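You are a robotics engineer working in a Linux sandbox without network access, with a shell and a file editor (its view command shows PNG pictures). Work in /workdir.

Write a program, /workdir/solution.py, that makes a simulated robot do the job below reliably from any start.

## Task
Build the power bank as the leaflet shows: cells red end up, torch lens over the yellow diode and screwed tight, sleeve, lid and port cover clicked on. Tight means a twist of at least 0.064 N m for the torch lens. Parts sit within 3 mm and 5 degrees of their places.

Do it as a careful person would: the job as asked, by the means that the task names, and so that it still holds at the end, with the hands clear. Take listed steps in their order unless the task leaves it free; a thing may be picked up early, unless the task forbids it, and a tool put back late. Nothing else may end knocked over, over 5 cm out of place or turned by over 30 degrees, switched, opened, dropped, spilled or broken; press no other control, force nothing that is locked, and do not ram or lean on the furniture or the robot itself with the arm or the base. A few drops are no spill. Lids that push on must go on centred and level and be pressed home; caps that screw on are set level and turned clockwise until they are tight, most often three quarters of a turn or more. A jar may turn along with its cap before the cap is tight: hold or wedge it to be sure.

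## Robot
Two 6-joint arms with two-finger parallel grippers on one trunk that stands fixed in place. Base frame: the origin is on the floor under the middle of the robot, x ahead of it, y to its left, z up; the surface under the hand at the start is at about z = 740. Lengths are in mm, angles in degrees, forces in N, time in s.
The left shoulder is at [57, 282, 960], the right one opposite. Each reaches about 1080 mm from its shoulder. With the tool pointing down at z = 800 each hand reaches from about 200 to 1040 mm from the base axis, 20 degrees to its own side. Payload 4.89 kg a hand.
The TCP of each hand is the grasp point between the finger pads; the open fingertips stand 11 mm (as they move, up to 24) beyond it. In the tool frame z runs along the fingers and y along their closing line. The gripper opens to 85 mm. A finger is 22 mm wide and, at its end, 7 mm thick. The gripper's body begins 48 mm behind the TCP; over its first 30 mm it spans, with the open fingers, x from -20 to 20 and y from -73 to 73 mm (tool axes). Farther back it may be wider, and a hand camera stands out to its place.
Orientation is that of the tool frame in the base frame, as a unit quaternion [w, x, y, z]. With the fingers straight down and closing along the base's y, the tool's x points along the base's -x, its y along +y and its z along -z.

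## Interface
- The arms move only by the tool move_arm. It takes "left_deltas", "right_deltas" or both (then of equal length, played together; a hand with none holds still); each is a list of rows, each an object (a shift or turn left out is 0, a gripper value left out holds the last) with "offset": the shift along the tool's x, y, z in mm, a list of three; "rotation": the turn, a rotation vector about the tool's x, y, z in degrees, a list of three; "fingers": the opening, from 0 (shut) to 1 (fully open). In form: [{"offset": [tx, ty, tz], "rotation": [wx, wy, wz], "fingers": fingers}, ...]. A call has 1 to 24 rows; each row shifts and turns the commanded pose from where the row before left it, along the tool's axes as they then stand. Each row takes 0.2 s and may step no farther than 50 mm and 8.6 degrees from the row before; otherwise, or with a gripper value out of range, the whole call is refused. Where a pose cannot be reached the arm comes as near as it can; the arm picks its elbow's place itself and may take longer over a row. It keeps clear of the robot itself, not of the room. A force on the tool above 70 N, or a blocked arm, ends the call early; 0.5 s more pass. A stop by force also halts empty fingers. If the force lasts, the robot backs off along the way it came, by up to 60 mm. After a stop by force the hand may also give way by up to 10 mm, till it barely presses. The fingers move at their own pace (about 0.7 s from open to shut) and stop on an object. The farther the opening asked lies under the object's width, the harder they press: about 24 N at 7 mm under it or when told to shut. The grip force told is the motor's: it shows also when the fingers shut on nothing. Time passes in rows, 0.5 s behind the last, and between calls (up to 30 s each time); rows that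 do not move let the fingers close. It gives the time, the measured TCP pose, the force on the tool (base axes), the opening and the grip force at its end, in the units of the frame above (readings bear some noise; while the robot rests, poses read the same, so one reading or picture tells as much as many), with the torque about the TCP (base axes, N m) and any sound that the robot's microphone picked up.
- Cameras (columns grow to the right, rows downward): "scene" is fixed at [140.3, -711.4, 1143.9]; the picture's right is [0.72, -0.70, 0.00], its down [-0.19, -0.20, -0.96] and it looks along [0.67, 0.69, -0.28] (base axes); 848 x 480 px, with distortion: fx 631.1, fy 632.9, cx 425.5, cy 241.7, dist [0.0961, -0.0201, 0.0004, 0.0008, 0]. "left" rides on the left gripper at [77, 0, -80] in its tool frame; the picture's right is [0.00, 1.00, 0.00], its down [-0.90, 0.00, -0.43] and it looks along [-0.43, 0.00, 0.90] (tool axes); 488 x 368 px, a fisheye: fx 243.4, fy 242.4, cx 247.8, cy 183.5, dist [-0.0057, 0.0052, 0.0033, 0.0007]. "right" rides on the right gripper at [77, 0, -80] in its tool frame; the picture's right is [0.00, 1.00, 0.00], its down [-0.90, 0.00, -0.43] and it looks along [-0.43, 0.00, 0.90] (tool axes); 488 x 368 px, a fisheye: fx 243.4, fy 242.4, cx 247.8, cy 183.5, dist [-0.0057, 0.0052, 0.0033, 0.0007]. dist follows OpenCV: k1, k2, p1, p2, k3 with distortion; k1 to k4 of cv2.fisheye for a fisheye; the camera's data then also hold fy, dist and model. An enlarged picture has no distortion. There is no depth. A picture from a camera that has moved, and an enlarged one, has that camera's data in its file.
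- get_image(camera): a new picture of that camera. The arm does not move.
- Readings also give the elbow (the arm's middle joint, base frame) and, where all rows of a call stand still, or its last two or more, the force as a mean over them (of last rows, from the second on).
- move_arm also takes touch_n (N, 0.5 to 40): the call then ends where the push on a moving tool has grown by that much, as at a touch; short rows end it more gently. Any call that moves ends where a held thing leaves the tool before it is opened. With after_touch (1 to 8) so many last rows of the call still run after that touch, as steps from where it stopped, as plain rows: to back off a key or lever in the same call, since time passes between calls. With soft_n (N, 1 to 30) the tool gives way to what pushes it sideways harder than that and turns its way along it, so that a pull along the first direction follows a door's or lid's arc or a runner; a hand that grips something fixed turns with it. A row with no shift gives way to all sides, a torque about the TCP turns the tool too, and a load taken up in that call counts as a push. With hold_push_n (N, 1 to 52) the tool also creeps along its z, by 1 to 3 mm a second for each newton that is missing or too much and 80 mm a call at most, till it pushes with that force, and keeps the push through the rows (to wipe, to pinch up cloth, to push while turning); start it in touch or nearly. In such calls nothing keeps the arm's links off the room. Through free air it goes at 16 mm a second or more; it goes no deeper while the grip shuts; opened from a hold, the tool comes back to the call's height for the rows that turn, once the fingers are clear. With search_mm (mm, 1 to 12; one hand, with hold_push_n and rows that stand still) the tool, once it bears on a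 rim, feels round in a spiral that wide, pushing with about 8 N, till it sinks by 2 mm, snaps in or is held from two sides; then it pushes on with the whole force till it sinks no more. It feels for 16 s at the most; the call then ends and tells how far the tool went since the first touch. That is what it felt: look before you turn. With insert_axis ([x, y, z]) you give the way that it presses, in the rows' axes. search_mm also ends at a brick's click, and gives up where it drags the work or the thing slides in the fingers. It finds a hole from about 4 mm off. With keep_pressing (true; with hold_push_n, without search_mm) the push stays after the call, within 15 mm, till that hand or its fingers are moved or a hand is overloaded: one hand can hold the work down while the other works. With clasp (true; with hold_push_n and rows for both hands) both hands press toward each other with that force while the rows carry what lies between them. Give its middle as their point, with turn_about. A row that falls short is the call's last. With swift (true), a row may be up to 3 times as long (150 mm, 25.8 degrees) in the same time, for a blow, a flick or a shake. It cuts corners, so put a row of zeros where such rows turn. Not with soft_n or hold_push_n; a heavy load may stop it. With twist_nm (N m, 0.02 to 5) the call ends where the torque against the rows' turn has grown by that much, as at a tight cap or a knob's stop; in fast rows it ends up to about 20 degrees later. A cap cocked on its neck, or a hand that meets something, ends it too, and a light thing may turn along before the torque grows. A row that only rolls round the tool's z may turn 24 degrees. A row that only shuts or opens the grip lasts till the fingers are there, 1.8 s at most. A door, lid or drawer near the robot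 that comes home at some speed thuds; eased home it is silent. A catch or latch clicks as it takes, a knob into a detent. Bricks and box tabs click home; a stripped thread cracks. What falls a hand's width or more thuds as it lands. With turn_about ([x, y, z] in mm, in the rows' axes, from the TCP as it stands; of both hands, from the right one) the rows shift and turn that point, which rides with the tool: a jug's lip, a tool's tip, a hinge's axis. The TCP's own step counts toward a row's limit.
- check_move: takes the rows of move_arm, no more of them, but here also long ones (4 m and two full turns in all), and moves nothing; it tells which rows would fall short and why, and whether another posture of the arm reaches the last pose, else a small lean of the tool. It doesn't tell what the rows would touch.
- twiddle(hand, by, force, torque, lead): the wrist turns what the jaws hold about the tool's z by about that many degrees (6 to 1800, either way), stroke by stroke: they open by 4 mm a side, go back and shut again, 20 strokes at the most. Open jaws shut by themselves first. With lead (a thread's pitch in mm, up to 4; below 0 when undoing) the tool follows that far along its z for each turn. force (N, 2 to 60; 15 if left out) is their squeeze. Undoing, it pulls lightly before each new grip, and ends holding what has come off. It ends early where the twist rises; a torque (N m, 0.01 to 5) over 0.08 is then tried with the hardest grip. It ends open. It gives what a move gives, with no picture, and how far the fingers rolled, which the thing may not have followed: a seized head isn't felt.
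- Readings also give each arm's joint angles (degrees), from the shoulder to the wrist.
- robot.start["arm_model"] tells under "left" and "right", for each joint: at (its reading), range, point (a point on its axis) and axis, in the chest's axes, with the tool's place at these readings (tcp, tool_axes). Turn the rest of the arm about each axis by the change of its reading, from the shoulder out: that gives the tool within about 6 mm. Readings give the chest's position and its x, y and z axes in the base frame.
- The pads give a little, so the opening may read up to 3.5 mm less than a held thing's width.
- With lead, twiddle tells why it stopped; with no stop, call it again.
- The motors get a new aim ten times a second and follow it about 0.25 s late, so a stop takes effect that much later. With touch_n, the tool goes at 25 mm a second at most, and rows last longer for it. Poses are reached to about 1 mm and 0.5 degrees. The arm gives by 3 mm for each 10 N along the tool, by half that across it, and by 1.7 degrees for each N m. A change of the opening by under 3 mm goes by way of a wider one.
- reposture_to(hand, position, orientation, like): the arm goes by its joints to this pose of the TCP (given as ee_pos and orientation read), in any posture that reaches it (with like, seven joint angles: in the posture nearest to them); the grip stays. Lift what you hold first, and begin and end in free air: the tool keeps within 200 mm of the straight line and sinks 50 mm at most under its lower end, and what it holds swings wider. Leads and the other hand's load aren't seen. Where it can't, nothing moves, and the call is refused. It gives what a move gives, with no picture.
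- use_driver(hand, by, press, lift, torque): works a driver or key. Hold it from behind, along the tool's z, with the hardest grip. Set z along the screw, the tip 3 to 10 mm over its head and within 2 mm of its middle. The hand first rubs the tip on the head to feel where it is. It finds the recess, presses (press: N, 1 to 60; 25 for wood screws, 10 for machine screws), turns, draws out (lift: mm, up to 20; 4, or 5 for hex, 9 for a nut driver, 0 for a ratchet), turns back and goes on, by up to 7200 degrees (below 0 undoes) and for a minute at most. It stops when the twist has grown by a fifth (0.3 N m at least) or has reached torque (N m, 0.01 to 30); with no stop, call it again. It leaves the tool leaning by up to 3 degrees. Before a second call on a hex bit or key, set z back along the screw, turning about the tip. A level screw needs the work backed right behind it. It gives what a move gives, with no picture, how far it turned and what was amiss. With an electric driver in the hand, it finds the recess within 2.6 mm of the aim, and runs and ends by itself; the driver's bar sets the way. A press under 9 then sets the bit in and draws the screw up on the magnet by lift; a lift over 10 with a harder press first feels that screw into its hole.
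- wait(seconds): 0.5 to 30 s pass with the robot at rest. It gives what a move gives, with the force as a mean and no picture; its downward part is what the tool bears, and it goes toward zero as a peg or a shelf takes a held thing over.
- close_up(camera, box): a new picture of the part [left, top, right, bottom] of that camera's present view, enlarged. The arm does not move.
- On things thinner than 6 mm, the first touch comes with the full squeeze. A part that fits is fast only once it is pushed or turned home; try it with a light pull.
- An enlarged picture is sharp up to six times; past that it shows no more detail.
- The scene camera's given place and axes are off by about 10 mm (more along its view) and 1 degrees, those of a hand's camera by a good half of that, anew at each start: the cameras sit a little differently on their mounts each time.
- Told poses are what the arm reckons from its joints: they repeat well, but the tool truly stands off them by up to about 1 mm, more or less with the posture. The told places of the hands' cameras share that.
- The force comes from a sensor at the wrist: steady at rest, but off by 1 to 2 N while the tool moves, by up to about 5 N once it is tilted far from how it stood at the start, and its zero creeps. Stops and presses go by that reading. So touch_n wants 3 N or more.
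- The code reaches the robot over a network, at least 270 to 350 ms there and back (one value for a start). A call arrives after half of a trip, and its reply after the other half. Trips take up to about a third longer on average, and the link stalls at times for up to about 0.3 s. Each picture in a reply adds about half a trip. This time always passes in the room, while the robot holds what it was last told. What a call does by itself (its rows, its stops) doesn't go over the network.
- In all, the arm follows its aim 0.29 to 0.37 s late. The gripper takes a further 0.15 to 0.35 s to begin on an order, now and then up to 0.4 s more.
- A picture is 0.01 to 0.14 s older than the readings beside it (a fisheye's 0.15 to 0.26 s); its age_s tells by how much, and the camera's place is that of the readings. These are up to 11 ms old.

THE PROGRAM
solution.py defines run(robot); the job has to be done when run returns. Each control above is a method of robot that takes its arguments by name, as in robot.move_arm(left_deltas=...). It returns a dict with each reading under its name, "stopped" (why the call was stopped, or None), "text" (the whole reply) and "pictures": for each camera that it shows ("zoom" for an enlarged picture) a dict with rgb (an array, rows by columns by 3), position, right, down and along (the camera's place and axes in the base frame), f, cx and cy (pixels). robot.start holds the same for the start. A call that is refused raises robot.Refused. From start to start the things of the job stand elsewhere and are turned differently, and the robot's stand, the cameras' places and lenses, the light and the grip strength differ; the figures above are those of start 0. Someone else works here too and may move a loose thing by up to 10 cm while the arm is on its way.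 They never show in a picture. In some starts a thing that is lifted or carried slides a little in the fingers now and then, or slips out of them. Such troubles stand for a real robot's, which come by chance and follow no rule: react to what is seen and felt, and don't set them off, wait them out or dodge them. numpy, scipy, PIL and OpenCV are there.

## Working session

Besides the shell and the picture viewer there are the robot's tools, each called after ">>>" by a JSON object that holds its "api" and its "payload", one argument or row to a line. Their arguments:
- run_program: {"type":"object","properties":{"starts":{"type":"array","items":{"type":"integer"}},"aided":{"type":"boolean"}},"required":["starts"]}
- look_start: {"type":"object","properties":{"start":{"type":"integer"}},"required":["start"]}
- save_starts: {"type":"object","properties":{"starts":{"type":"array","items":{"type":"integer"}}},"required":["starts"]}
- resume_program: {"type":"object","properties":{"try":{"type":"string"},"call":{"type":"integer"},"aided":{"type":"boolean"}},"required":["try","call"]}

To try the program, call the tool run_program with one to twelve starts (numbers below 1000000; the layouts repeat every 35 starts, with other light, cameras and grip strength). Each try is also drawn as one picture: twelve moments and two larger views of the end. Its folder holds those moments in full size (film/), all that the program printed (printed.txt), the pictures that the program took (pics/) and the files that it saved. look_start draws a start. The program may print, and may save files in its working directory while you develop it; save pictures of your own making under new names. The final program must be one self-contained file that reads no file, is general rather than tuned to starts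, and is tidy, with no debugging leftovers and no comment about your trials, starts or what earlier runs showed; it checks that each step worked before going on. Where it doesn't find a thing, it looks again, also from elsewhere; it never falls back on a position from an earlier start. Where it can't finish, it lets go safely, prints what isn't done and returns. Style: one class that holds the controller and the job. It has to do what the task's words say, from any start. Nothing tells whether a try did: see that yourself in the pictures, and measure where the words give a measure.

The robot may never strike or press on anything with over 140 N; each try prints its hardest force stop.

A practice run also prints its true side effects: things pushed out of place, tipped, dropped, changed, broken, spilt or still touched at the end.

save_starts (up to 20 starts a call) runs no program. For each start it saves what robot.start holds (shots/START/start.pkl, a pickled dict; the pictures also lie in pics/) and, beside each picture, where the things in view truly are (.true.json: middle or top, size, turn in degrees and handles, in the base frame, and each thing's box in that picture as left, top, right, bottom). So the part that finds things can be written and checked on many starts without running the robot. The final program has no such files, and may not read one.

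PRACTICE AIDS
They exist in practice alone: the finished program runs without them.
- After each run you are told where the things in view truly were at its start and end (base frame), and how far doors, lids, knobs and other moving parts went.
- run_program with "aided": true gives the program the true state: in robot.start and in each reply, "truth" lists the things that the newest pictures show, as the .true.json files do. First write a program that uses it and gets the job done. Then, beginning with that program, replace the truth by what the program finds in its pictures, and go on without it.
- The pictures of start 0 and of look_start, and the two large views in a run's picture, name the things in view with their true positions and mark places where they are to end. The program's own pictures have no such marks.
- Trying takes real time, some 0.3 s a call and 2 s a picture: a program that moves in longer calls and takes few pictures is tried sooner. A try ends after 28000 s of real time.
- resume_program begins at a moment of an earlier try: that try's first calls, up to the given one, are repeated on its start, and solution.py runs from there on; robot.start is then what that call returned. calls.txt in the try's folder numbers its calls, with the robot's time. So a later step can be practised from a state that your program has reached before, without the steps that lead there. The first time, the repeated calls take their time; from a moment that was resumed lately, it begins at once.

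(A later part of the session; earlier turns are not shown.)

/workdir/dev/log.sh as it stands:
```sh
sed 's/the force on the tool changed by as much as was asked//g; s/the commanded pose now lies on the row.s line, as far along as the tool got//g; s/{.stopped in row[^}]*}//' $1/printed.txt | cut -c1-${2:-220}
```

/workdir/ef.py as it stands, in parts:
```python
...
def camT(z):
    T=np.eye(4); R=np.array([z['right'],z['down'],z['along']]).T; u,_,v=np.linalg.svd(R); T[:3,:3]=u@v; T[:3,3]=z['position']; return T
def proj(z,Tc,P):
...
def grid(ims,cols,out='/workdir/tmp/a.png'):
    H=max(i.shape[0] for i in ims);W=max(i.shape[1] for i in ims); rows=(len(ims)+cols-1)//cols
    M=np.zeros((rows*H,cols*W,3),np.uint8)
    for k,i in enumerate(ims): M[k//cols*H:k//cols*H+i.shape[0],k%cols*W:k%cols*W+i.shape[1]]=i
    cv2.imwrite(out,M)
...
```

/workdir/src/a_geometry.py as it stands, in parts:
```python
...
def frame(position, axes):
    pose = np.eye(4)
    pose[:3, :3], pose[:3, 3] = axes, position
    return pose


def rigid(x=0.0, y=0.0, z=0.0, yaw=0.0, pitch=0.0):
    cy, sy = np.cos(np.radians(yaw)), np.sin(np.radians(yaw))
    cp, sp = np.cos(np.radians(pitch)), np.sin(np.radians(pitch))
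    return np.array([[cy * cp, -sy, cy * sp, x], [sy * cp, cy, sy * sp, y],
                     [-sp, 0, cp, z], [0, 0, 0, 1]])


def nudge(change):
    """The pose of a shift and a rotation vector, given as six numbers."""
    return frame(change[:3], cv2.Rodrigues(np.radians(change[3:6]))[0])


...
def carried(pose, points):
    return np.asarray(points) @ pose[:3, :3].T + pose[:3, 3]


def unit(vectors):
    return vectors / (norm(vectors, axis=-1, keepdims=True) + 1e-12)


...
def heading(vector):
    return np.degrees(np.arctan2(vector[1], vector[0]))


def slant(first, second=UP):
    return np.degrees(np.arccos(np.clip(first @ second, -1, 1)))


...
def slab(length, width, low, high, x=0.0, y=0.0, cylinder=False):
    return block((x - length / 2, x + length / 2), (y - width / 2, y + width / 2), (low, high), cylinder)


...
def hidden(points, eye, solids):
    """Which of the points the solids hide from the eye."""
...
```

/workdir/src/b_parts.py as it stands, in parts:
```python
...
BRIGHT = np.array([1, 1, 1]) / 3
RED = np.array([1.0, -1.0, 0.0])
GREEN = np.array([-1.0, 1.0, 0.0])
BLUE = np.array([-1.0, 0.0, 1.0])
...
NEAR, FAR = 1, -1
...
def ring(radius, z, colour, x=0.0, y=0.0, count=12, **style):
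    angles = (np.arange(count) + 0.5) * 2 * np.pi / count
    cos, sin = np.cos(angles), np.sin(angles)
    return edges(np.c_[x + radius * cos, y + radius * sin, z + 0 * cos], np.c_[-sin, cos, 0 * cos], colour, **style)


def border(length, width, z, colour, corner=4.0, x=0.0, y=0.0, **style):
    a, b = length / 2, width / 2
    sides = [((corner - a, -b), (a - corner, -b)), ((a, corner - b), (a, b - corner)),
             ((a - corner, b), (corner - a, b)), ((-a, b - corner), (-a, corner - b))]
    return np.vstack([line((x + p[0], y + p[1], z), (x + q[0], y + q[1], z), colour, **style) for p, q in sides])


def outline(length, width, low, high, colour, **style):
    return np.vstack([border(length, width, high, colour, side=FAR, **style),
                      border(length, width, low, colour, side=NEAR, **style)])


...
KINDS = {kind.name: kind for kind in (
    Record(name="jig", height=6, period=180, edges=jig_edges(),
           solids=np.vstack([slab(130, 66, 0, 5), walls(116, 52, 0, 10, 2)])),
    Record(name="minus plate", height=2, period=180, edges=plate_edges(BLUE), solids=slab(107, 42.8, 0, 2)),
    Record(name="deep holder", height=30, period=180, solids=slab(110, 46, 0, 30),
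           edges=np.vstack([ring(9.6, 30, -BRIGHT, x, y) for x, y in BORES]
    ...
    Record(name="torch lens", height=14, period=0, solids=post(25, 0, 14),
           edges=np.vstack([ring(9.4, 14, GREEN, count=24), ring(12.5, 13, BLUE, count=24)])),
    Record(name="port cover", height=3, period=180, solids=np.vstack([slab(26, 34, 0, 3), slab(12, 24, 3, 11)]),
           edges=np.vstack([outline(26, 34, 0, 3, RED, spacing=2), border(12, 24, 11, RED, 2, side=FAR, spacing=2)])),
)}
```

View /workdir/tmp/a.png

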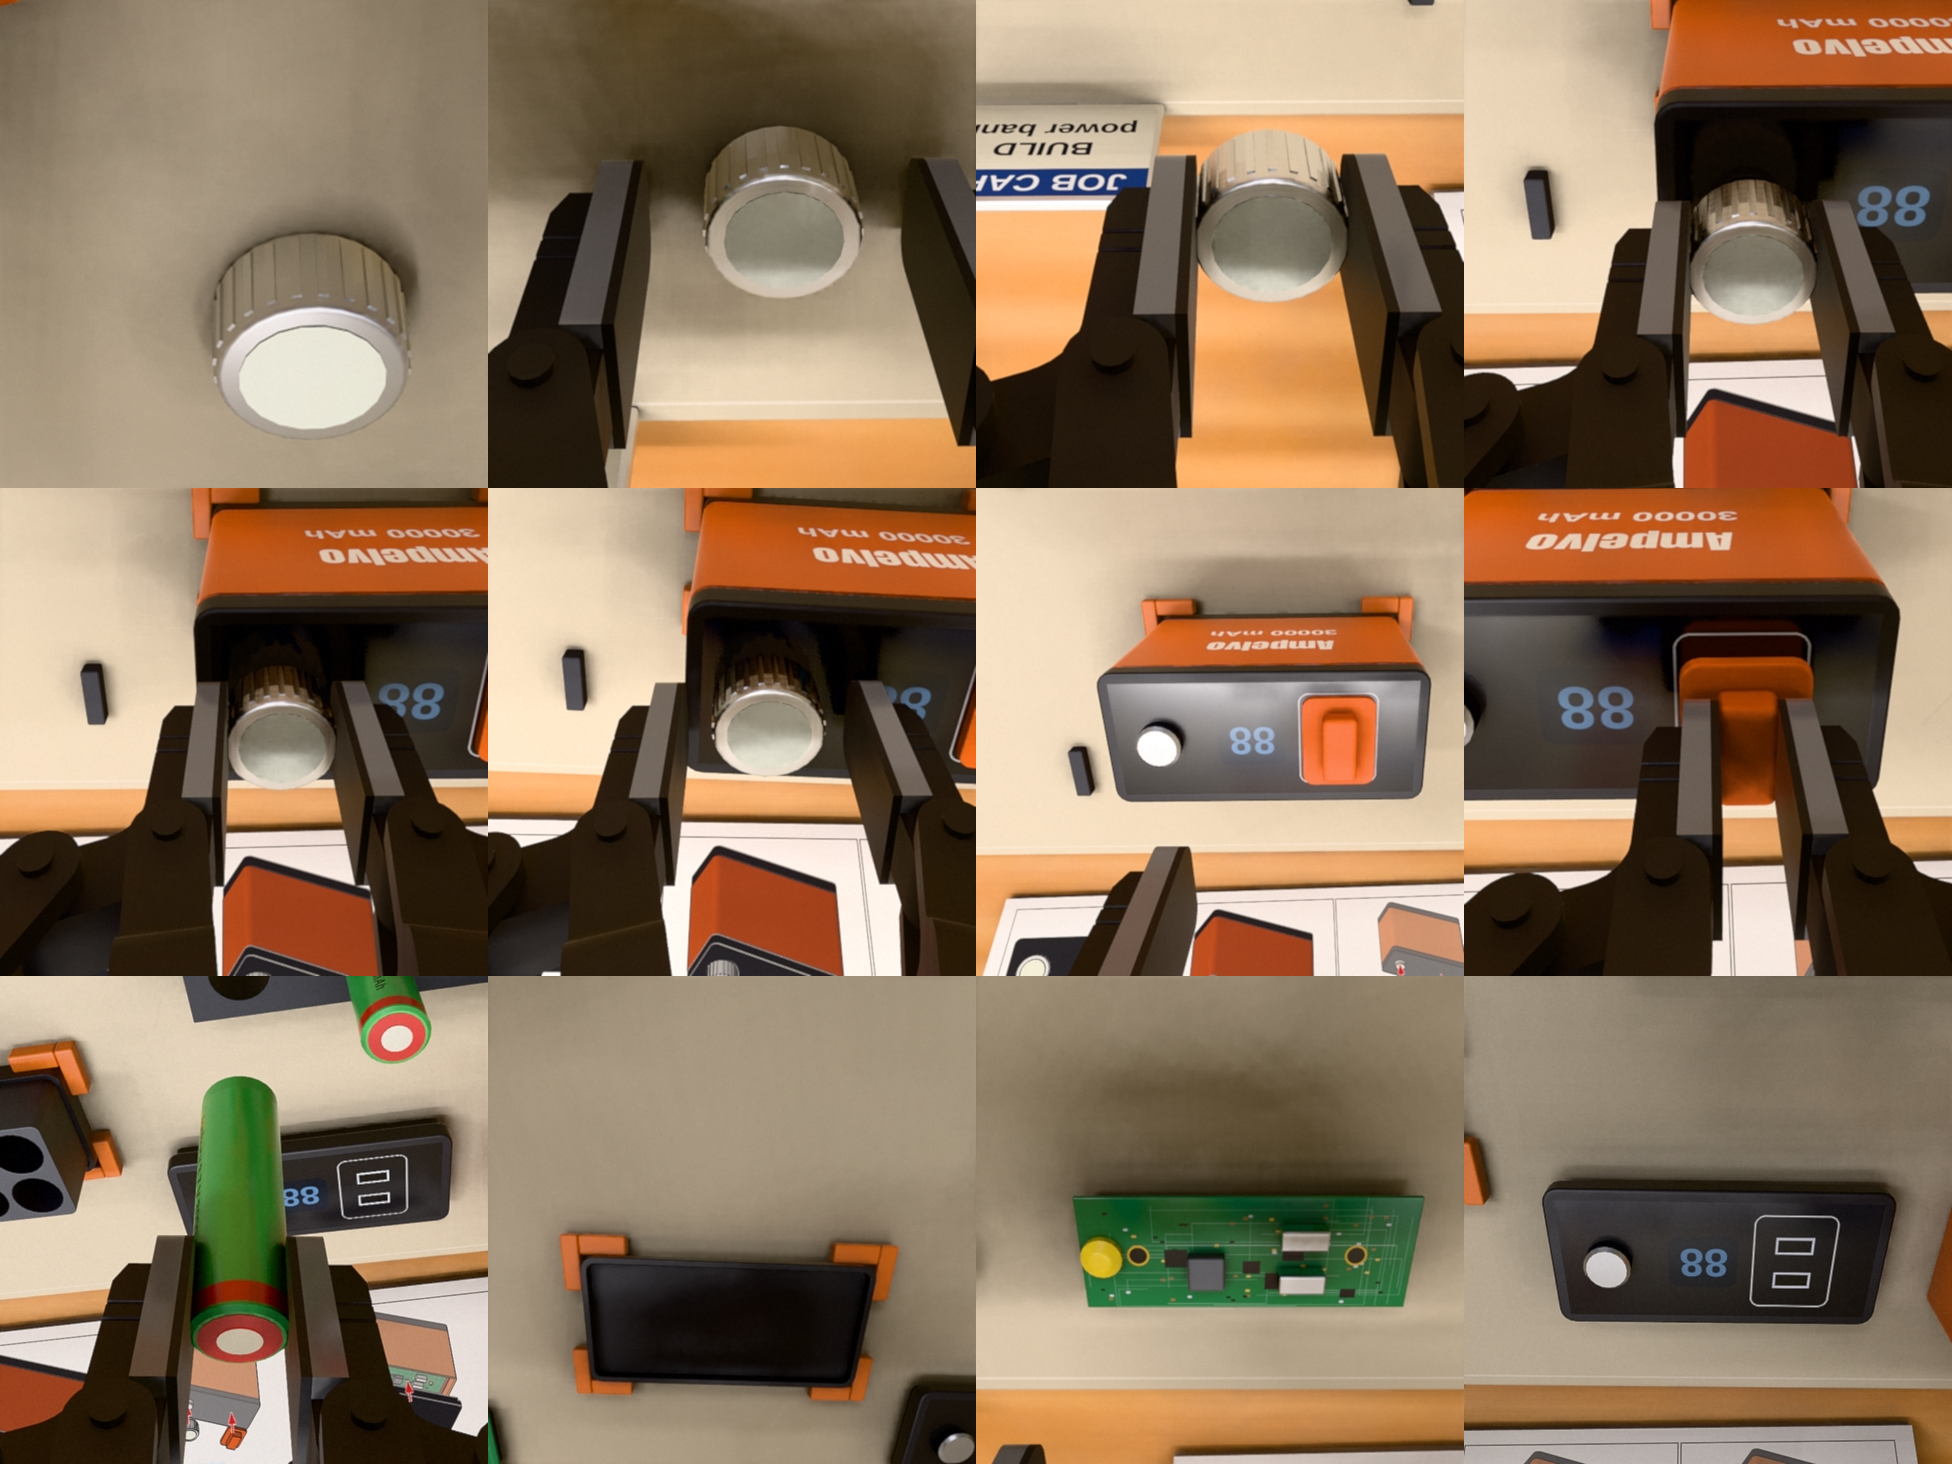

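```bash
cd /workdir; python - <<'E'
s=open('src/b_parts.py').read()
s=s.replace('''solids=np.vstack([slab(26, 34, 0, 3), slab(12, 24, 3, 11)]),
           edges=np.vstack([outline(26, 34, 0, 3, RED, spacing=2), border(12, 24, 11, RED, 2, side=FAR, spacing=2)])),''','''solids=np.vstack([slab(34, 26, 0, 3), slab(24, 12, 3, 11)]),
           edges=outline(34, 26, 0, 3, RED, spacing=2)),''')
s=s.replace("ring(9.4, 14, GREEN, count=24), ring(12.5, 13, BLUE, count=24)","ring(9.4, 14, 3 * GREEN, count=24), ring(12.2, 13.5, BLUE + BRIGHT / 3, count=24, side=FAR)")
open('src/b_parts.py','w').write(s)
E
cat > src/c_vision.py <<'E'
# Matching edge models to pictures

def make_view(picture, mount, blockers):
    """A close-up with the camera's corrected pose and the solids that may block its sight."""
    left, _, right = np.linalg.svd(np.array([picture["right"], picture["down"], picture["along"]]).T)
    camera = frame(picture["position"], left @ right) @ mount
    image = cv2.GaussianBlur(picture["rgb"].astype(np.float32), (0, 0), 0.8)
    return Record(image=image, camera=camera, f=picture["f"], centre=(picture["cx"], picture["cy"]), blockers=blockers)


def pixels(view, points):
    seen = carried(inv(view.camera), points)
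    return view.centre + view.f * seen[..., :2] / np.maximum(seen[..., 2:], 1.0)


def framed(view, points):
    spots = pixels(view, points)
    return ((spots > 3) & (spots < np.array(view.image.shape[1::-1]) - 4)).all(-1)


def colours_at(view, points, image=None):
    spots = pixels(view, points).astype(np.float32)
    return cv2.remap(view.image if image is None else image, spots, None, cv2.INTER_LINEAR,
                     borderMode=cv2.BORDER_REPLICATE)


def facing_edges(view, model, pose):
    """The model's edges as the camera would see them; normals lie across the line of sight."""
    points, tangents = carried(pose, model[:, :3]), model[:, 3:6] @ pose[:3, :3].T
    sight = view.camera[:3, 3] - points
    faces = model[:, 9:12] @ pose[:3, :3].T
    flat = ~faces.any(1) & (model[:, 12] == 0)
    shows = (np.where(flat[:, None], pose[:3, 2], faces) * sight).sum(1) >= 0
    normals = unit(np.cross(tangents, sight))
    points = points + model[:, 12:13] * normals
    return Record(points=points[shows], tangents=tangents[shows], normals=normals[shows], colours=model[shows, 6:9],
                  weights=model[shows, 13], pixel=norm(sight[shows], axis=1) / view.f)


def find_edges(view, model, pose, reach, blockers):
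    """How far from each edge of the model, along its normal, the picture shows that edge."""
    seen = facing_edges(view, model, pose)
    seen.visible = framed(view, seen.points) & ~hidden(seen.points + 0.5 * pose[:3, 2], view.camera[:3, 3], blockers)
    reach = np.maximum(reach, 2 * seen.pixel)[:, None]
    offsets = np.linspace(-1, 1, 33) * reach
    track = seen.points[:, None] + offsets[..., None] * seen.normals[:, None]

    def contrast(direction, beside=0.0):
        step = (seen.pixel[:, None] * direction)[:, None]
        change = colours_at(view, track + beside - step) - colours_at(view, track + beside + step)
        return (change * seen.colours[:, None]).sum(2)

    along = (seen.pixel[:, None] * seen.tangents)[:, None]
    across = (contrast(seen.normals, along) + contrast(seen.normals, -along)) / 2
    peaks = (across[:, 1:-1] >= across[:, :-2]) & (across[:, 1:-1] > across[:, 2:])
    best = 1 + np.argmax(peaks * across[:, 1:-1] * np.exp(-np.linspace(-1, 1, 31) ** 2), 1)
    rows = np.arange(len(best))
    before, peak, after = (across[rows, best + k] for k in (-1, 0, 1))
    between = np.clip((before - after) / np.minimum(before - 2 * peak + after, -1e-6) / 2, -1, 1)
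    seen.offsets = offsets[rows, best] + between * reach[:, 0] / 16
    seen.found = (seen.visible & peaks[rows, best - 1] & (peak > 3)
                  & (abs(contrast(seen.tangents)[rows, best]) < 0.7 * peak))
    return seen


def robust_step(slopes, offsets, scale, spread, drift):
    """The change that best removes the offsets, given how far each unknown is expected to drift."""
    change = np.zeros(len(spread))
    noise = 0.15 * np.sqrt(max(len(offsets), 20) / 20)
    for _ in range(5):
        weights = 1 / (1 + ((offsets - slopes @ change) / scale) ** 2) / noise ** 2
        change = np.linalg.solve(slopes.T * weights @ slopes + np.diag(spread ** -2.0),
                                 slopes.T * weights @ offsets - drift / spread ** 2)
    return change


def edge_slopes(seen, pose):
    """How each found edge moves along its normal as everything shifts and turns about the pose."""
    normals, points = seen.normals[seen.found] @ pose[:3, :3], carried(inv(pose), seen.points[seen.found])
    return np.c_[normals, np.radians(np.cross(points, normals))]


def fit_model(views, model, pose, spread, others, mount_spread=None, reaches=(3, 2, 1.5, 1, 0.7, 0.7)):
    """Refines a pose, and on request the camera's mount; tells the share of edges that agree."""
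    spread = np.r_[spread, [1e-4] * 6 if mount_spread is None else mount_spread]
    drift, mount = np.zeros(12), np.eye(4)
    for reach in reaches:
        slopes, offsets, agreeing, visible, facing = [], [], 0, 0, 0
        for view in views:
            view = Record(**{**vars(view), "camera": view.camera @ mount})
            seen = find_edges(view, model, pose, reach, np.vstack([view.blockers, others]))
            slopes.append(np.c_[edge_slopes(seen, pose), -edge_slopes(seen, view.camera)])
            offsets.append(seen.offsets[seen.found])
            agreeing += seen.weights @ (seen.found & (abs(seen.offsets) < 0.3 + 0.6 * seen.pixel))
            visible += seen.weights @ seen.visible
            facing += seen.weights.sum()
        change = robust_step(np.vstack(slopes), np.concatenate(offsets), reach / 3, spread, drift)
        pose, mount, drift = pose @ nudge(change[:6]), mount @ nudge(change[6:]), drift + change
    return Record(pose=pose, mount=mount, score=agreeing / max(visible, 0.4 * facing, 1), visible=visible / max(facing, 1))


def propose(view, model, height, guess, radius, yaws, count):
    """Poses within a radius of the guess, in its plane, at which the picture resembles the model."""
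    model = model[model[:, 13] > 0]
    size = norm(model[:, :2], axis=1).max() + 3
    step = 0.7 if size < 30 else 1.5
    plane = guess @ rigid(z=height)
    half, span = int(size / step) + 1, int(radius / step)
    ticks = np.arange(-half - span, half + span + 1) * step
    ground = carried(plane, np.dstack([*np.meshgrid(ticks, ticks), np.zeros((len(ticks),) * 2)]))
    blur = 0.4 * step * view.f / norm(view.camera[:3, 3] - plane[:3, 3])
    flat = colours_at(view, ground, cv2.GaussianBlur(view.image, (0, 0), blur))
    inside = framed(view, ground)[..., None] & ~np.zeros(1, bool)
    fields, scores, eye = {}, [], carried(inv(plane), view.camera[:3, 3])
    for yaw in yaws:
        seen = facing_edges(view, model, guess @ rigid(yaw=yaw))
        points, tangents = carried(inv(plane), seen.points), seen.tangents @ plane[:3, :3]
        level = abs(points[:, 2]) < 10
        points = points + (eye - points) * (points[:, 2:] / (points[:, 2:] - eye[2]))
        cells = np.clip(np.round(points[:, :2] / step).astype(int) + half, 0, 2 * half)
        score = np.zeros((2 * span + 1,) * 2, np.float32)
        for colour in map(tuple, np.unique(seen.colours[level], axis=0)):
            if colour not in fields:
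                slope = np.dstack(np.gradient(flat @ colour)[::-1]) * inside
                slope /= np.hypot(norm(slope, axis=2, keepdims=True), 3)
                fields[colour] = cv2.GaussianBlur(slope.astype(np.float32), (0, 0), 0.7)
            mine = level & (seen.colours == colour).all(1)
            template = np.zeros((2 * half + 1, 2 * half + 1, 2), np.float32)
            np.add.at(template, (cells[mine, 1], cells[mine, 0]), np.c_[-tangents[mine, 1], tangents[mine, 0]])
            score += cv2.matchTemplate(fields[colour], template, cv2.TM_CCORR) / level.sum()
        scores.append(score)
    best = np.max(scores, 0)
    rows, columns = np.nonzero((best >= cv2.dilate(best, np.ones((9, 9)))) & (best > 0.2))
    return [guess @ rigid((columns[k] - span) * step, (rows[k] - span) * step,
                          yaw=yaws[np.argmax([score[rows[k], columns[k]] for score in scores])])
            for k in np.argsort(-best[rows, columns])[:count]]


E
cat > dev/tv.py <<'E'
import sys,pickle,time
sys.path.insert(0,'/workdir')
from ef import grid
exec(''.join(open(f'/workdir/src/{n}.py').read() for n in ('a_geometry','b_parts','c_vision')))
np.set_printoptions(suppress=True,linewidth=200,precision=2)
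NONE=slab(1,1,0,1)
def desc(T):
    return f"{T[:3,3]} yaw {heading(T[:3,0]):.1f} tilt {slant(T[:3,2]):.1f}"
def draw(view,model,pose,rgb,others=NONE,k=1):
    seen=find_edges(view,model,pose,.7,np.vstack([view.blockers,others])); im=cv2.resize(np.ascontiguousarray(rgb[...,::-1]),None,fx=k,fy=k)
    ok=seen.found&(abs(seen.offsets)<0.3+0.6*seen.pixel)
    for u,v,o in zip(pixels(view,seen.points),seen.visible,ok):
        if abs(u).max()<5000: cv2.circle(im,tuple(int(a) for a in ((u+.5)*k-.5)*16),20,(255,255,0) if o else (255,0,255) if v else (128,128,128),-1,cv2.LINE_AA,4)
    return im
E
cat > tmp/t1.py <<'E'
exec(open('/workdir/dev/tv.py').read())
S=pickle.load(open('runs/005_start0/shots.pkl','rb'))+[z for z in pickle.load(open('runs/006_start0/shots.pkl','rb')) if z['tag'] in('cover','lid')]
he=nudge(np.array([-7.58,-1.75,-2.42,0.59,0.1,0.3]))
N={'minus':('minus plate',760,-200,756),'plus':('plus plate',842,-340,756),'deep':('deep holder',755,-356,748),'lens':('torch lens',925,-300,748),'cover':('port cover',941,-370,748),'board':('circuit board',925,-200,756),'tray':('jig',865,-45,748),'shallow':('shallow holder',634,-77,740),'lid':('lid',915,100,748),'sleeve':('sleeve',915,240,748),'cell':('cell',745,171,748)}
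ims=[]
for i,z in enumerate(S):
    n,x,y,zz=N[z['tag']]; k=KINDS[n]; v=make_view(z,he if z['hand']=='right' else np.eye(4),NONE)
    t=time.time(); c=propose(v,k.edges,k.height,rigid(x+20,y-20,zz),100,np.arange(0,max(k.period,1),4),3); t1=time.time()
    F=[fit_model([v],k.edges,p,[10,10,3,3,3,10] if k.period and n!='port cover' else [10,10,1,.1,.1,10],NONE) for p in c]
    print(i,n,f'{t1-t:.2f} {time.time()-t1:.2f}',desc(F[0].pose) if F else None,[round(float(f.score),2) for f in F])
    if F and i>8: ims.append(cv2.resize(draw(v,k.edges,F[0].pose,z['rgb']),(330,330),interpolation=cv2.INTER_AREA))
grid(ims,6)
E
python tmp/t1.py
```

```text
0 minus plate 0.34 0.05 [ 760.97 -199.83  756.87] yaw 90.2 tilt 0.9 [1.0, 0.7, 0.72]
1 minus plate 0.32 0.06 [ 760.74 -199.64  757.09] yaw 90.1 tilt 1.0 [1.0, 0.7, 0.7]
2 minus plate 0.34 0.07 [ 760.49 -199.47  756.21] yaw 90.1 tilt 0.1 [1.0, 0.7, 0.7]
3 minus plate 0.34 0.06 [ 760.62 -199.5   756.59] yaw 90.1 tilt 1.1 [1.0, 0.72, 0.7]
4 minus plate 0.30 0.05 [ 761.08 -199.46  756.45] yaw 90.1 tilt 0.1 [1.0, 0.7, 0.75]
5 minus plate 0.30 0.05 [ 760.75 -199.86  756.77] yaw 90.2 tilt 1.2 [1.0, 0.7, 0.72]
6 minus plate 0.45 0.10 [ 760.83 -199.82  757.15] yaw 90.2 tilt 0.7 [1.0, 0.7, 0.7]
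7 minus plate 0.47 0.10 [ 760.71 -199.69  756.72] yaw 90.1 tilt 0.4 [1.0, 0.7, 0.75]
8 minus plate 0.48 0.09 [ 760.65 -199.74  756.83] yaw 90.2 tilt 0.5 [1.0, 0.7, 0.7]
9 minus plate 0.35 0.05 [ 760.25 -200.05  755.98] yaw 90.3 tilt 0.3 [1.0, 0.7, 0.71]
10 plus plate 0.29 0.05 [ 842.69 -339.95  756.48] yaw 90.2 tilt 0.7 [1.0, 0.7, 0.74]
11 plus plate 0.30 0.05 [ 843.09 -339.64  756.7 ] yaw 90.1 tilt 0.1 [0.9, 0.62, 0.68]
12 plus plate 0.29 0.05 [ 842.56 -339.8   757.07] yaw 90.1 tilt 0.4 [0.97, 0.7, 0.7]
13 deep holder 0.16 0.05 [ 754.62 -355.97  748.73] yaw 93.1 tilt 2.2 [0.97, 0.72, 0.71]
14 deep holder 0.17 0.05 [ 755.87 -355.59  748.77] yaw 93.1 tilt 0.6 [1.0, 0.57, 0.7]
15 deep holder 0.16 0.05 [ 755.67 -354.7   747.43] yaw 93.2 tilt 0.4 [0.99, 0.79, 0.8]
16 torch lens 0.05 0.01 [ 925.52 -299.44  748.84] yaw -0.0 tilt 0.0 [1.0]
17 torch lens 0.05 0.01 [ 925.95 -299.3   749.16] yaw -0.0 tilt 0.0 [1.0]
18 torch lens 0.05 0.01 [ 925.44 -299.27  748.81] yaw 0.0 tilt 0.0 [0.97]
19 port cover 0.37 0.02 [ 942.22 -369.56  748.07] yaw 16.3 tilt 0.0 [1.0, 0.86, 0.8]
20 port cover 0.32 0.02 [ 946.58 -368.34  747.23] yaw 16.2 tilt 0.0 [0.77, 0.61, 0.61]
21 port cover 0.33 0.02 [ 941.79 -367.96  746.89] yaw 16.2 tilt 0.0 [1.0, 0.59, 0.48]
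22 circuit board 0.57 0.03 [ 925.76 -199.39  756.47] yaw -90.0 tilt 1.5 [0.97, 0.48, 0.54]
23 circuit board 0.55 0.03 [ 926.36 -199.59  756.18] yaw -90.0 tilt 0.8 [0.97, 0.6, 0.51]
24 circuit board 0.56 0.03 [ 925.3  -198.45  755.81] yaw -89.9 tilt 0.3 [0.93, 0.49, 0.46]
25 jig 0.33 0.04 [864.92 -44.95 749.88] yaw 90.2 tilt 0.2 [0.77, 0.48, 0.38]
26 jig 0.32 0.04 [864.96 -44.48 750.23] yaw 90.1 tilt 0.2 [0.74, 0.42, 0.28]
27 jig 0.36 0.04 [865.07 -44.74 750.01] yaw 90.1 tilt 0.3 [0.77, 0.44, 0.3]
28 shallow holder 0.32 0.06 [634.4  -76.41 740.22] yaw 62.7 tilt 0.9 [1.0, 0.7, 0.7]
29 shallow holder 0.30 0.05 [634.31 -76.5  740.74] yaw 62.7 tilt 0.2 [0.99, 0.72, 0.7]
30 shallow holder 0.29 0.05 [634.37 -75.83 740.13] yaw 62.5 tilt 0.6 [1.0, 0.72, 0.7]
31 lid 0.65 0.05 [922.12  97.34 745.24] yaw -90.5 tilt 1.3 [0.97, 0.86, 0.33]
32 lid 0.61 0.05 [922.97  96.72 747.69] yaw -90.4 tilt 0.9 [0.95, 0.86, 0.43]
33 sleeve 0.34 0.07 [923.07 237.04 744.48] yaw 89.1 tilt 0.2 [0.87, 0.68, 0.41]
34 sleeve 0.35 0.04 [923.55 237.05 747.49] yaw 89.1 tilt 0.1 [0.97, 0.6, 0.31]
35 cell 0.04 0.03 [751.24 168.44 746.93] yaw -0.0 tilt 0.0 [1.0, 1.0, 0.93]
36 cell 0.04 0.03 [813.21 124.93 747.4 ] yaw 0.0 tilt 0.0 [1.0, 1.0, 1.0]
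37 port cover 0.40 0.03 [ 942.34 -369.28  747.92] yaw 16.3 tilt 0.0 [1.0, 0.57, 0.43]
38 port cover 0.45 0.03 [ 946.87 -368.81  747.52] yaw 16.2 tilt 0.0 [0.77, 0.57, 0.3]
39 port cover 0.42 0.03 [ 941.38 -368.41  748.15] yaw 16.6 tilt 0.1 [1.0, 0.64, 0.45]
40 port cover 0.43 0.03 [ 941.99 -370.45  748.61] yaw 16.3 tilt 0.0 [0.75, 0.64, 0.55]
41 lid 0.75 0.06 [917.1  103.43 746.97] yaw -89.4 tilt 0.8 [0.91, 0.68, 0.34]
42 lid 0.79 0.05 [918.08 101.7  747.55] yaw -89.1 tilt 0.9 [0.93, 0.86, 0.39]
```

View /workdir/tmp/a.png

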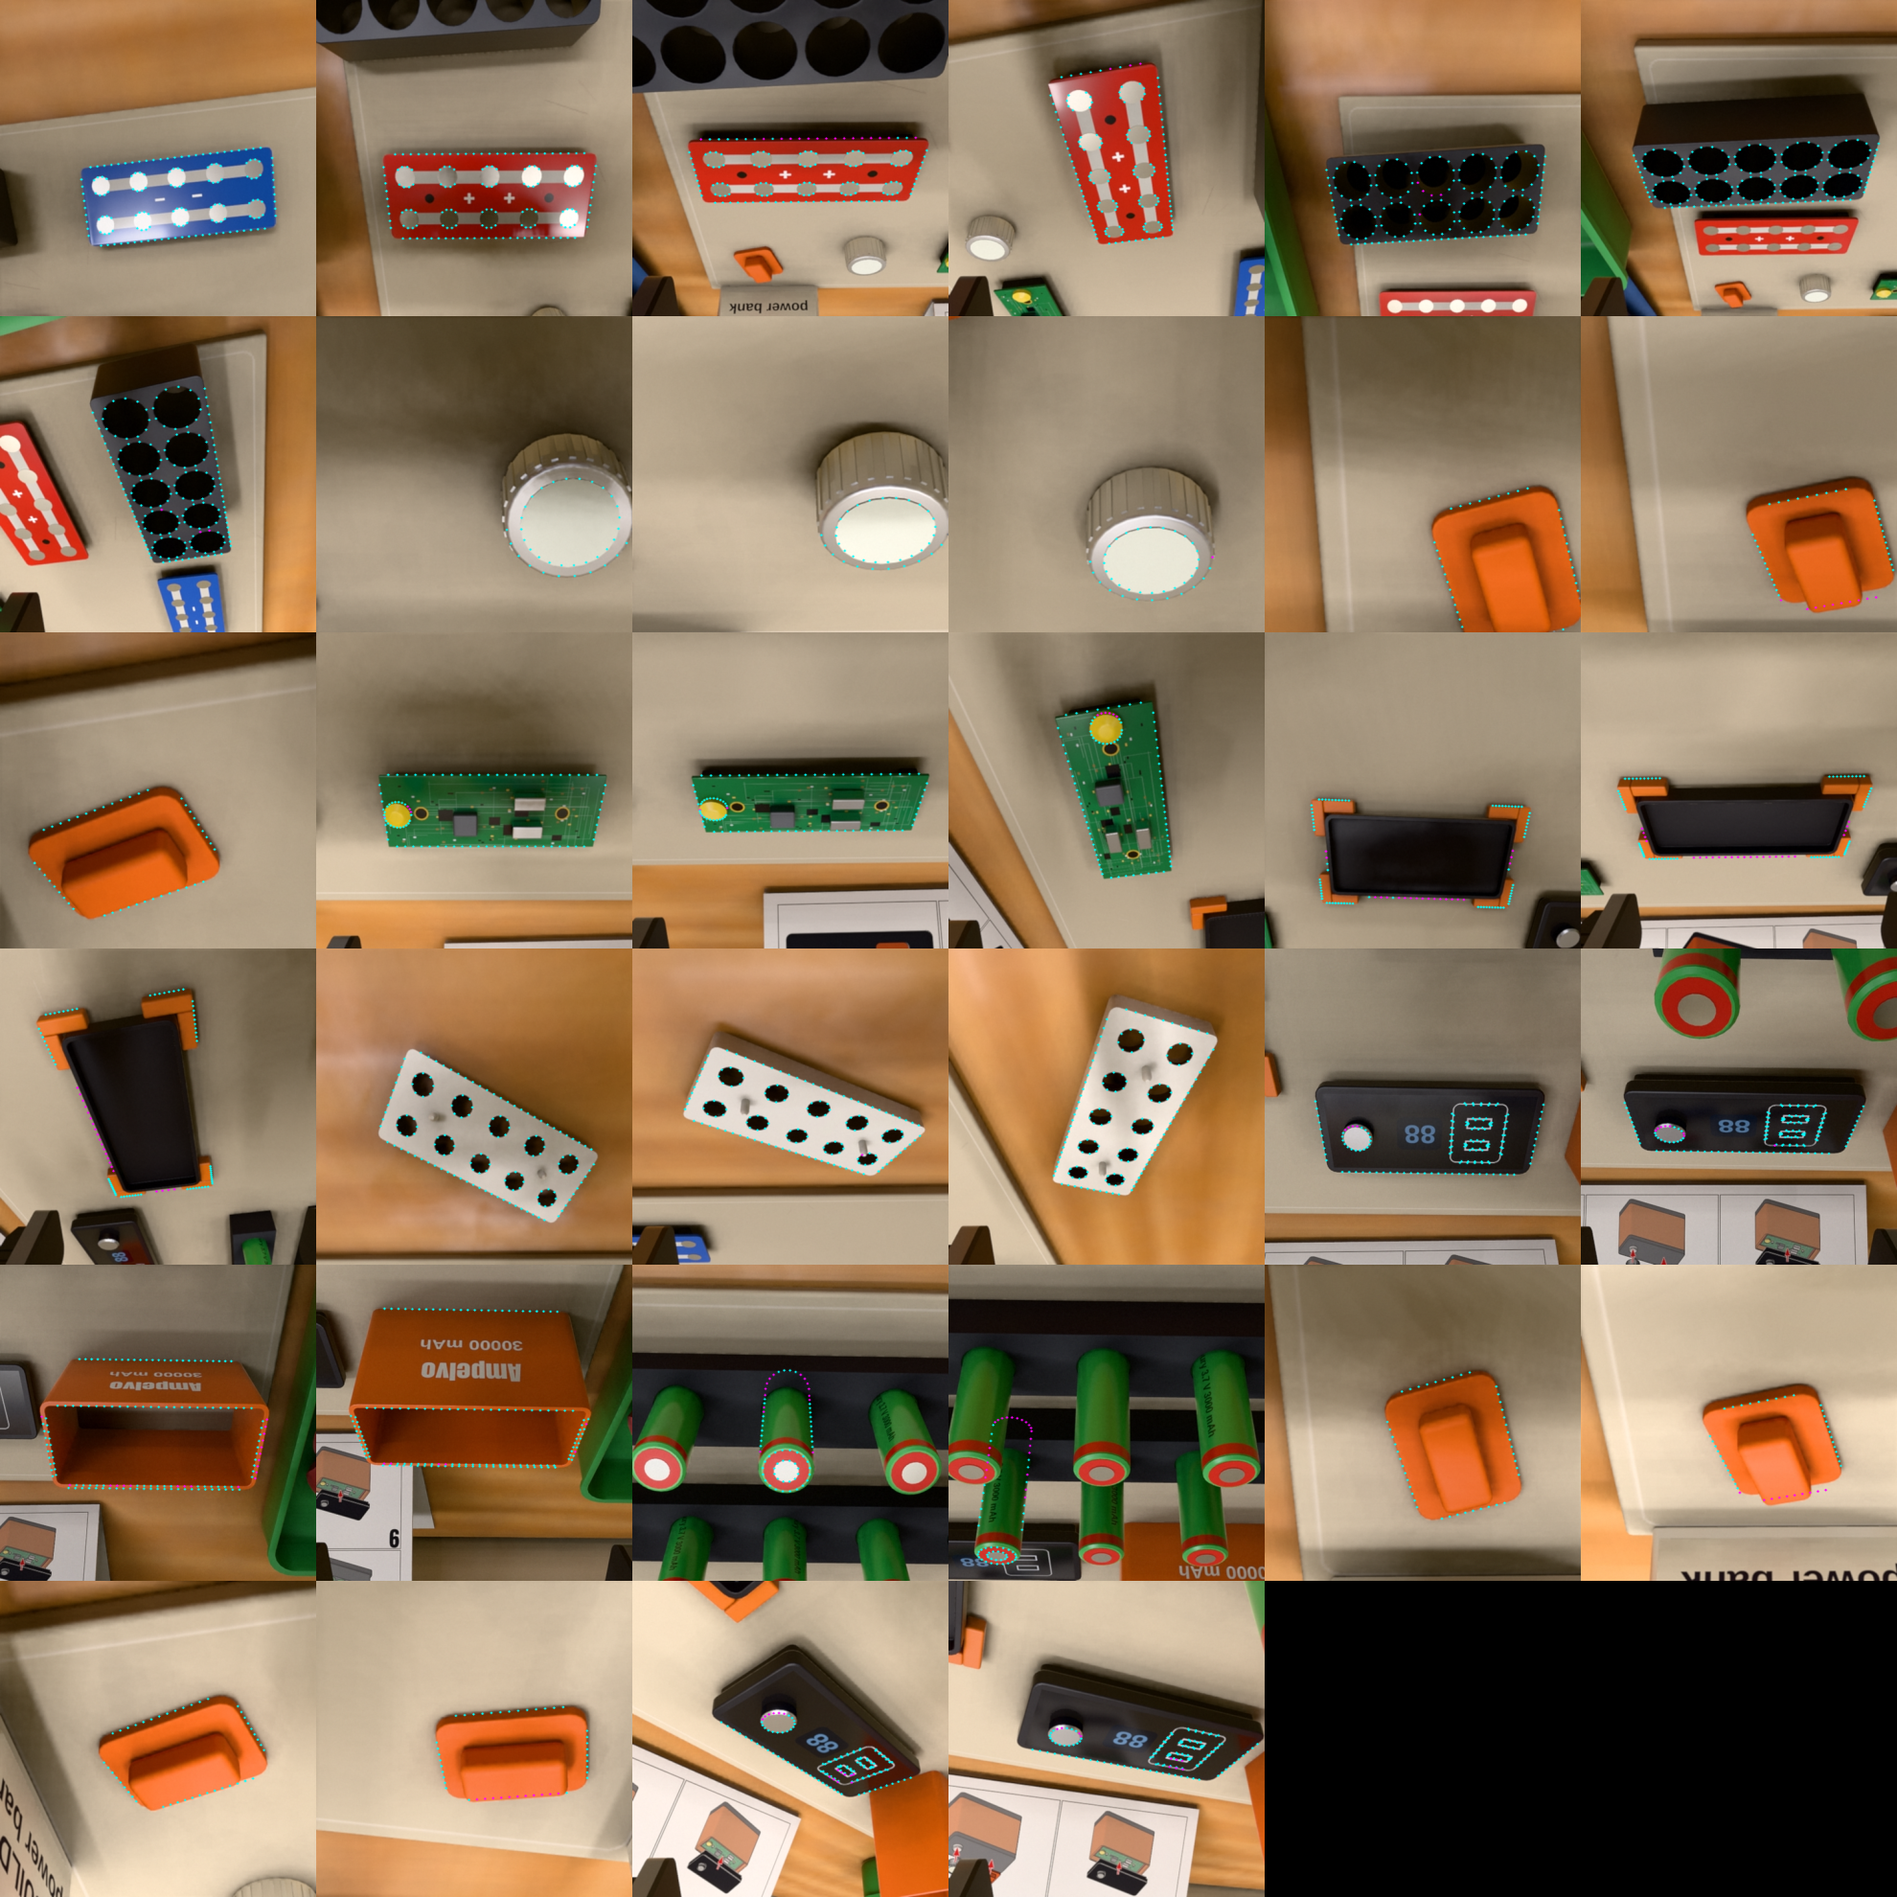

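```bash
cd /workdir; ls runs/012_start0 runs/021_start0; grep -h -o "{.*" runs/0{08,09,10,11,12,20,21,22,23}_start0/printed.txt | sed 's/[0-9.]\+/N/g' | sort | uniq -c | sort -rn | cut -c1-400 | head -30; sh dev/log.sh runs/012_start0 230 | head -50; python - <<'E'
import json
print({t['tilt'] for s in range(35) for c in ('scene','left') for t in json.load(open(f'/workdir/shots/{s}/pics/000_{c}.true.json'))['things'] if 'battery' in t['name']})
E
```

```text
runs/012_start0:
calls.txt
film
film.png
pics
printed.txt
shots.pkl
solution.py

runs/021_start0:
calls.txt
film
film.png
pics
printed.txt
shots.pkl
solution.py
      7 {'stopped in row N (right hand)': "the force on the tool changed by as much as was asked; the commanded pose now lies on the row's line, as far along as the tool got"}
      3 {'stopped in row N (left hand)': "the force on the tool changed by as much as was asked; the commanded pose now lies on the row's line, as far along as the tool got"}
      2 {'heard': 'snap'}
      1 {'the left tool went since the first touch': [N, -N, N]}
      1 {'the left tool went since the first touch': [-N, -N, N]}
      1 {'stopped': None, 'time': N, 'left_ee_pos': [N, -N, N], 'left_orientation': [N, N, N, -N], 'left_wrist_force': [N, -N, -N], 'left_ft_torque': [N, N, -N], 'left_grip_width': N, 'left_grip_force': N, 'left_joint angles': [N, N, N, N, N, N, -N], 'left_elbow': [N, N, N], 'left hand out of reach, approached as far as the arm can': 'row N (row N: joint N at its end (N is at the shoulder); short 
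      1 {'stopped in row N (right hand)': "the force on the tool changed by as much as was asked (hand on the other arm); the commanded pose now lies on the row's line, as far along as the tool got"}
      1 {'heard': 'snap', 'stopped in row N (right hand)': "the force on the tool changed by as much as was asked; the commanded pose now lies on the row's line, as far along as the tool got"}
      1 {'heard': 'snap', 'stopped in row N (left hand)': "the force on the tool changed by as much as was asked; the commanded pose now lies on the row's line, as far along as the tool got"}
      1 {'heard': 'pop'}
      1 {'by': N, 'torque': N, 'lead': N, 'force': N} tN r want None at [N, -N, N] F [-N, N, N] T [N, -N, -N] w N g N  {'fingers rolled': N, 'strokes': N}
      1 {'by': N, 'torque': N, 'lead': N, 'force': N} tN r want None at [N, -N, N] F [-N, N, N] T [-N, -N, -N] w N g N  {'fingers rolled': N, 'strokes': N}
      1 {'by': N, 'torque': N, 'lead': N, 'force': N} tN r want None at [N, -N, N] F [-N, N, -N] T [-N, -N, -N] w N g N the twist at the wrist rose to the torque asked for {'fingers rolled': N, 'strokes': N}
 t430.8 l want [ 500.  450. 1000.] at [863.8, -40.9, 934.6] F [0.2, -0.6, -0.3] T [0.06, 0.03, -0.03] w 70.7 g 0.0  
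time: 430.8
left_ee_pos: [863.8, -40.9, 934.6]
left_orientation: [0.077, 0.705, 0.702, -0.072]
left_ ... t by 30.0 mm and 0.0 degrees)
right_ee_pos: [600.1, -299.4, 1000.8]
right_orientation: [-0.002, -0.001, 1.0, -0.001]
right_wrist_force: [-0.5, -0.3, -0.9]
right_ft_torque: [0.05, -0.08, -0.04]
right_grip_width: 70.1
right_grip_force: 0.1
right_joint angles: [-1.4, 9.5, 0.0, 100.7, 110.0, 90.1, -1.4]
right_elbow: [131.1, -415.0, 1378.8]
left joints allow a turn about the tool's z of: [100.0, -240.0]
chest position: [-0.1, 0.3, 959.9]
chest axes: [[1.0, 0.0, 0.0], [0.0, 1.0, 0.0], [0.0, 0.0, 1.0]]
{'stopped': None, 'time': 430.8, 'left_ee_pos': [863.8, -40.9, 934.6], 'left_orientation': [0.077, 0.705, 0.702, -0.072], 'left_wrist_force': [0.2, -0.6, -0.3], 'left_ft_torque': [0.06, 0.03, -0.03], 'left_grip_width': 70.7, 'left
 t434.8 l want [ 500.  450. 1000.] at [497.7, 448.7, 998.8] F [0.0, -0.7, 0.0] T [0.08, 0.0, -0.01] w 70.7 g 0.1  
 t438.8 r want [ 941.  -370.   846.8] at [941.2, -370.3, 847.1] F [0.6, 0.0, 0.1] T [0.0, 0.08, -0.02] w 30.1 g 0.0  
 t440.8 r want [ 941.  -370.   776.8] at [940.7, -369.9, 776.8] F [0.6, 0.3, 0.0] T [-0.05, 0.07, -0.03] w 30.1 g 0.0  
grip t443.0 r want None at [940.6, -369.9, 777.0] F [0.2, 0.5, 0.3] T [-0.03, 0.02, -0.03] w 12.2 g 23.8  
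 t444.6 r want [ 941.  -370.   897.8] at [941.0, -369.9, 897.8] F [0.0, -0.6, -0.5] T [0.09, 0.02, -0.03] w 12.2 g 23.9  
   truth port cover [941.0, -370.0, 875.0] -74.0 1 [869.0, 880.0]
 t448.1 r want [865.  -18.4 875.8] at [865.6, -18.8, 876.3] F [-0.3, 0.3, -0.4] T [-0.04, -0.03, -0.03] w 12.2 g 23.9  
touch t451.5 r want [865.  -18.4 860.8] at [865.7, -18.5, 870.5] F [-0.9, -1.5, -0.7] T [0.08, -0.15, -0.05] w 12.2 g 23.4 stopped in row 10 (right hand): ;  {'heard': 'snap', 'stopped in row 10 (right hand)': "; "}
press t453.1 r want [865.1 -18.5 868.5] at [865.7, -18.3, 870.4] F [-1.9, -1.6, 2.8] T [0.12, -0.14, -0.03] w 12.2 g 23.3  
press t454.8 r want [865.3 -18.4 867.1] at [865.5, -18.2, 870.2] F [-2.6, -1.4, 6.2] T [0.04, -0.12, -0.04] w 12.2 g 23.7  
press t456.5 r want [865.3 -18.4 865.1] at [865.4, -18.1, 870.2] F [-2.3, -1.5, 8.2] T [0.05, -0.07, -0.03] w 12.2 g 24.1  
press t458.2 r want [865.3 -18.4 863.1] at [865.3, -18.0, 870.1] F [-3.2, -1.7, 11.4] T [0.03, -0.13, -0.04] w 12.2 g 23.6  
press t459.8 r want [865.3 -18.4 861.1] at [865.5, -18.2, 869.7] F [-3.1, -1.2, 14.5] T [-0.06, -0.1, -0.06] w 12.2 g 23.9  {'heard': 'pop'}
   truth port cover [866.0, -18.0, 847.0] -90.0 1 [841.0, 852.0]
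 t461.6 r want [865.3 -18.4 869.7] at [866.0, -18.2, 870.0] F [0.0, 0.6, 2.9] T [-0.17, -0.12, -0.05] w 12.2 g 23.9  
grip t463.8 r want None at [865.2, -18.8, 869.0] F [-0.1, 0.0, -0.7] T [0.01, -0.01, -0.02] w 24.0 g 0.0  
 t466.1 r want [865.  -18.4 938.8] at [863.0, -19.1, 937.7] F [0.4, 0.0, -0.4] T [0.0, 0.06, -0.04] w 70.4 g 0.1  
   truth port cover [866.0, -19.0, 847.0] -90.0 0 [841.0, 852.0]
 t470.1 r want [ 925.  -300.   844.9] at [925.0, -300.2, 845.4] F [-0.4, -0.4, 0.3] T [0.05, -0.04, -0.02] w 43.2 g 0.1  
 t472.0 r want [ 925.  -300.   774.9] at [925.2, -300.3, 774.8] F [-0.2, 0.4, -0.6] T [-0.07, -0.01, -0.02] w 43.2 g 0.1  
grip t475.1 r want None at [925.2, -300.3, 775.0] F [-0.6, 0.2, 0.2] T [-0.02, -0.07, -0.03] w 25.0 g 23.6  
 t476.8 r want [ 925.  -300.   899.9] at [925.5, -299.9, 899.9] F [-0.2, 0.2, -1.1] T [-0.03, -0.02, -0.04] w 25.0 g 23.5  
   truth torch lens [925.0, -300.0, 880.0] -90.0 1 [873.0, 887.0]
 t479.8 r want [865.  -83.  877.9] at [864.9, -82.7, 878.2] F [-0.4, -0.1, 0.3] T [0.03, -0.05, -0.03] w 25.0 g 23.4  
touch t483.4 r want [865.  -83.  858.9] at [865.1, -82.7, 871.6] F [-0.8, -0.2, 1.2] T [-0.01, -0.15, -0.04] w 25.0 g 24.0 stopped in row 11 (right hand): ;  
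press t485.1 r want [865.  -82.9 869.6] at [865.2, -82.8, 871.1] F [-0.4, -0.2, 4.0] T [-0.02, -0.01, -0.04] w 25.0 g 24.0  
   truth torch lens [865.0, -83.0, 851.0] -90.0 1 [844.0, 859.0]
 t486.9 r want [865.  -82.9 871.1] at [865.2, -82.8, 871.1] F [0.0, -0.3, 2.8] T [0.01, 0.0, -0.04] w 25.0 g 23.2  
{0}
```

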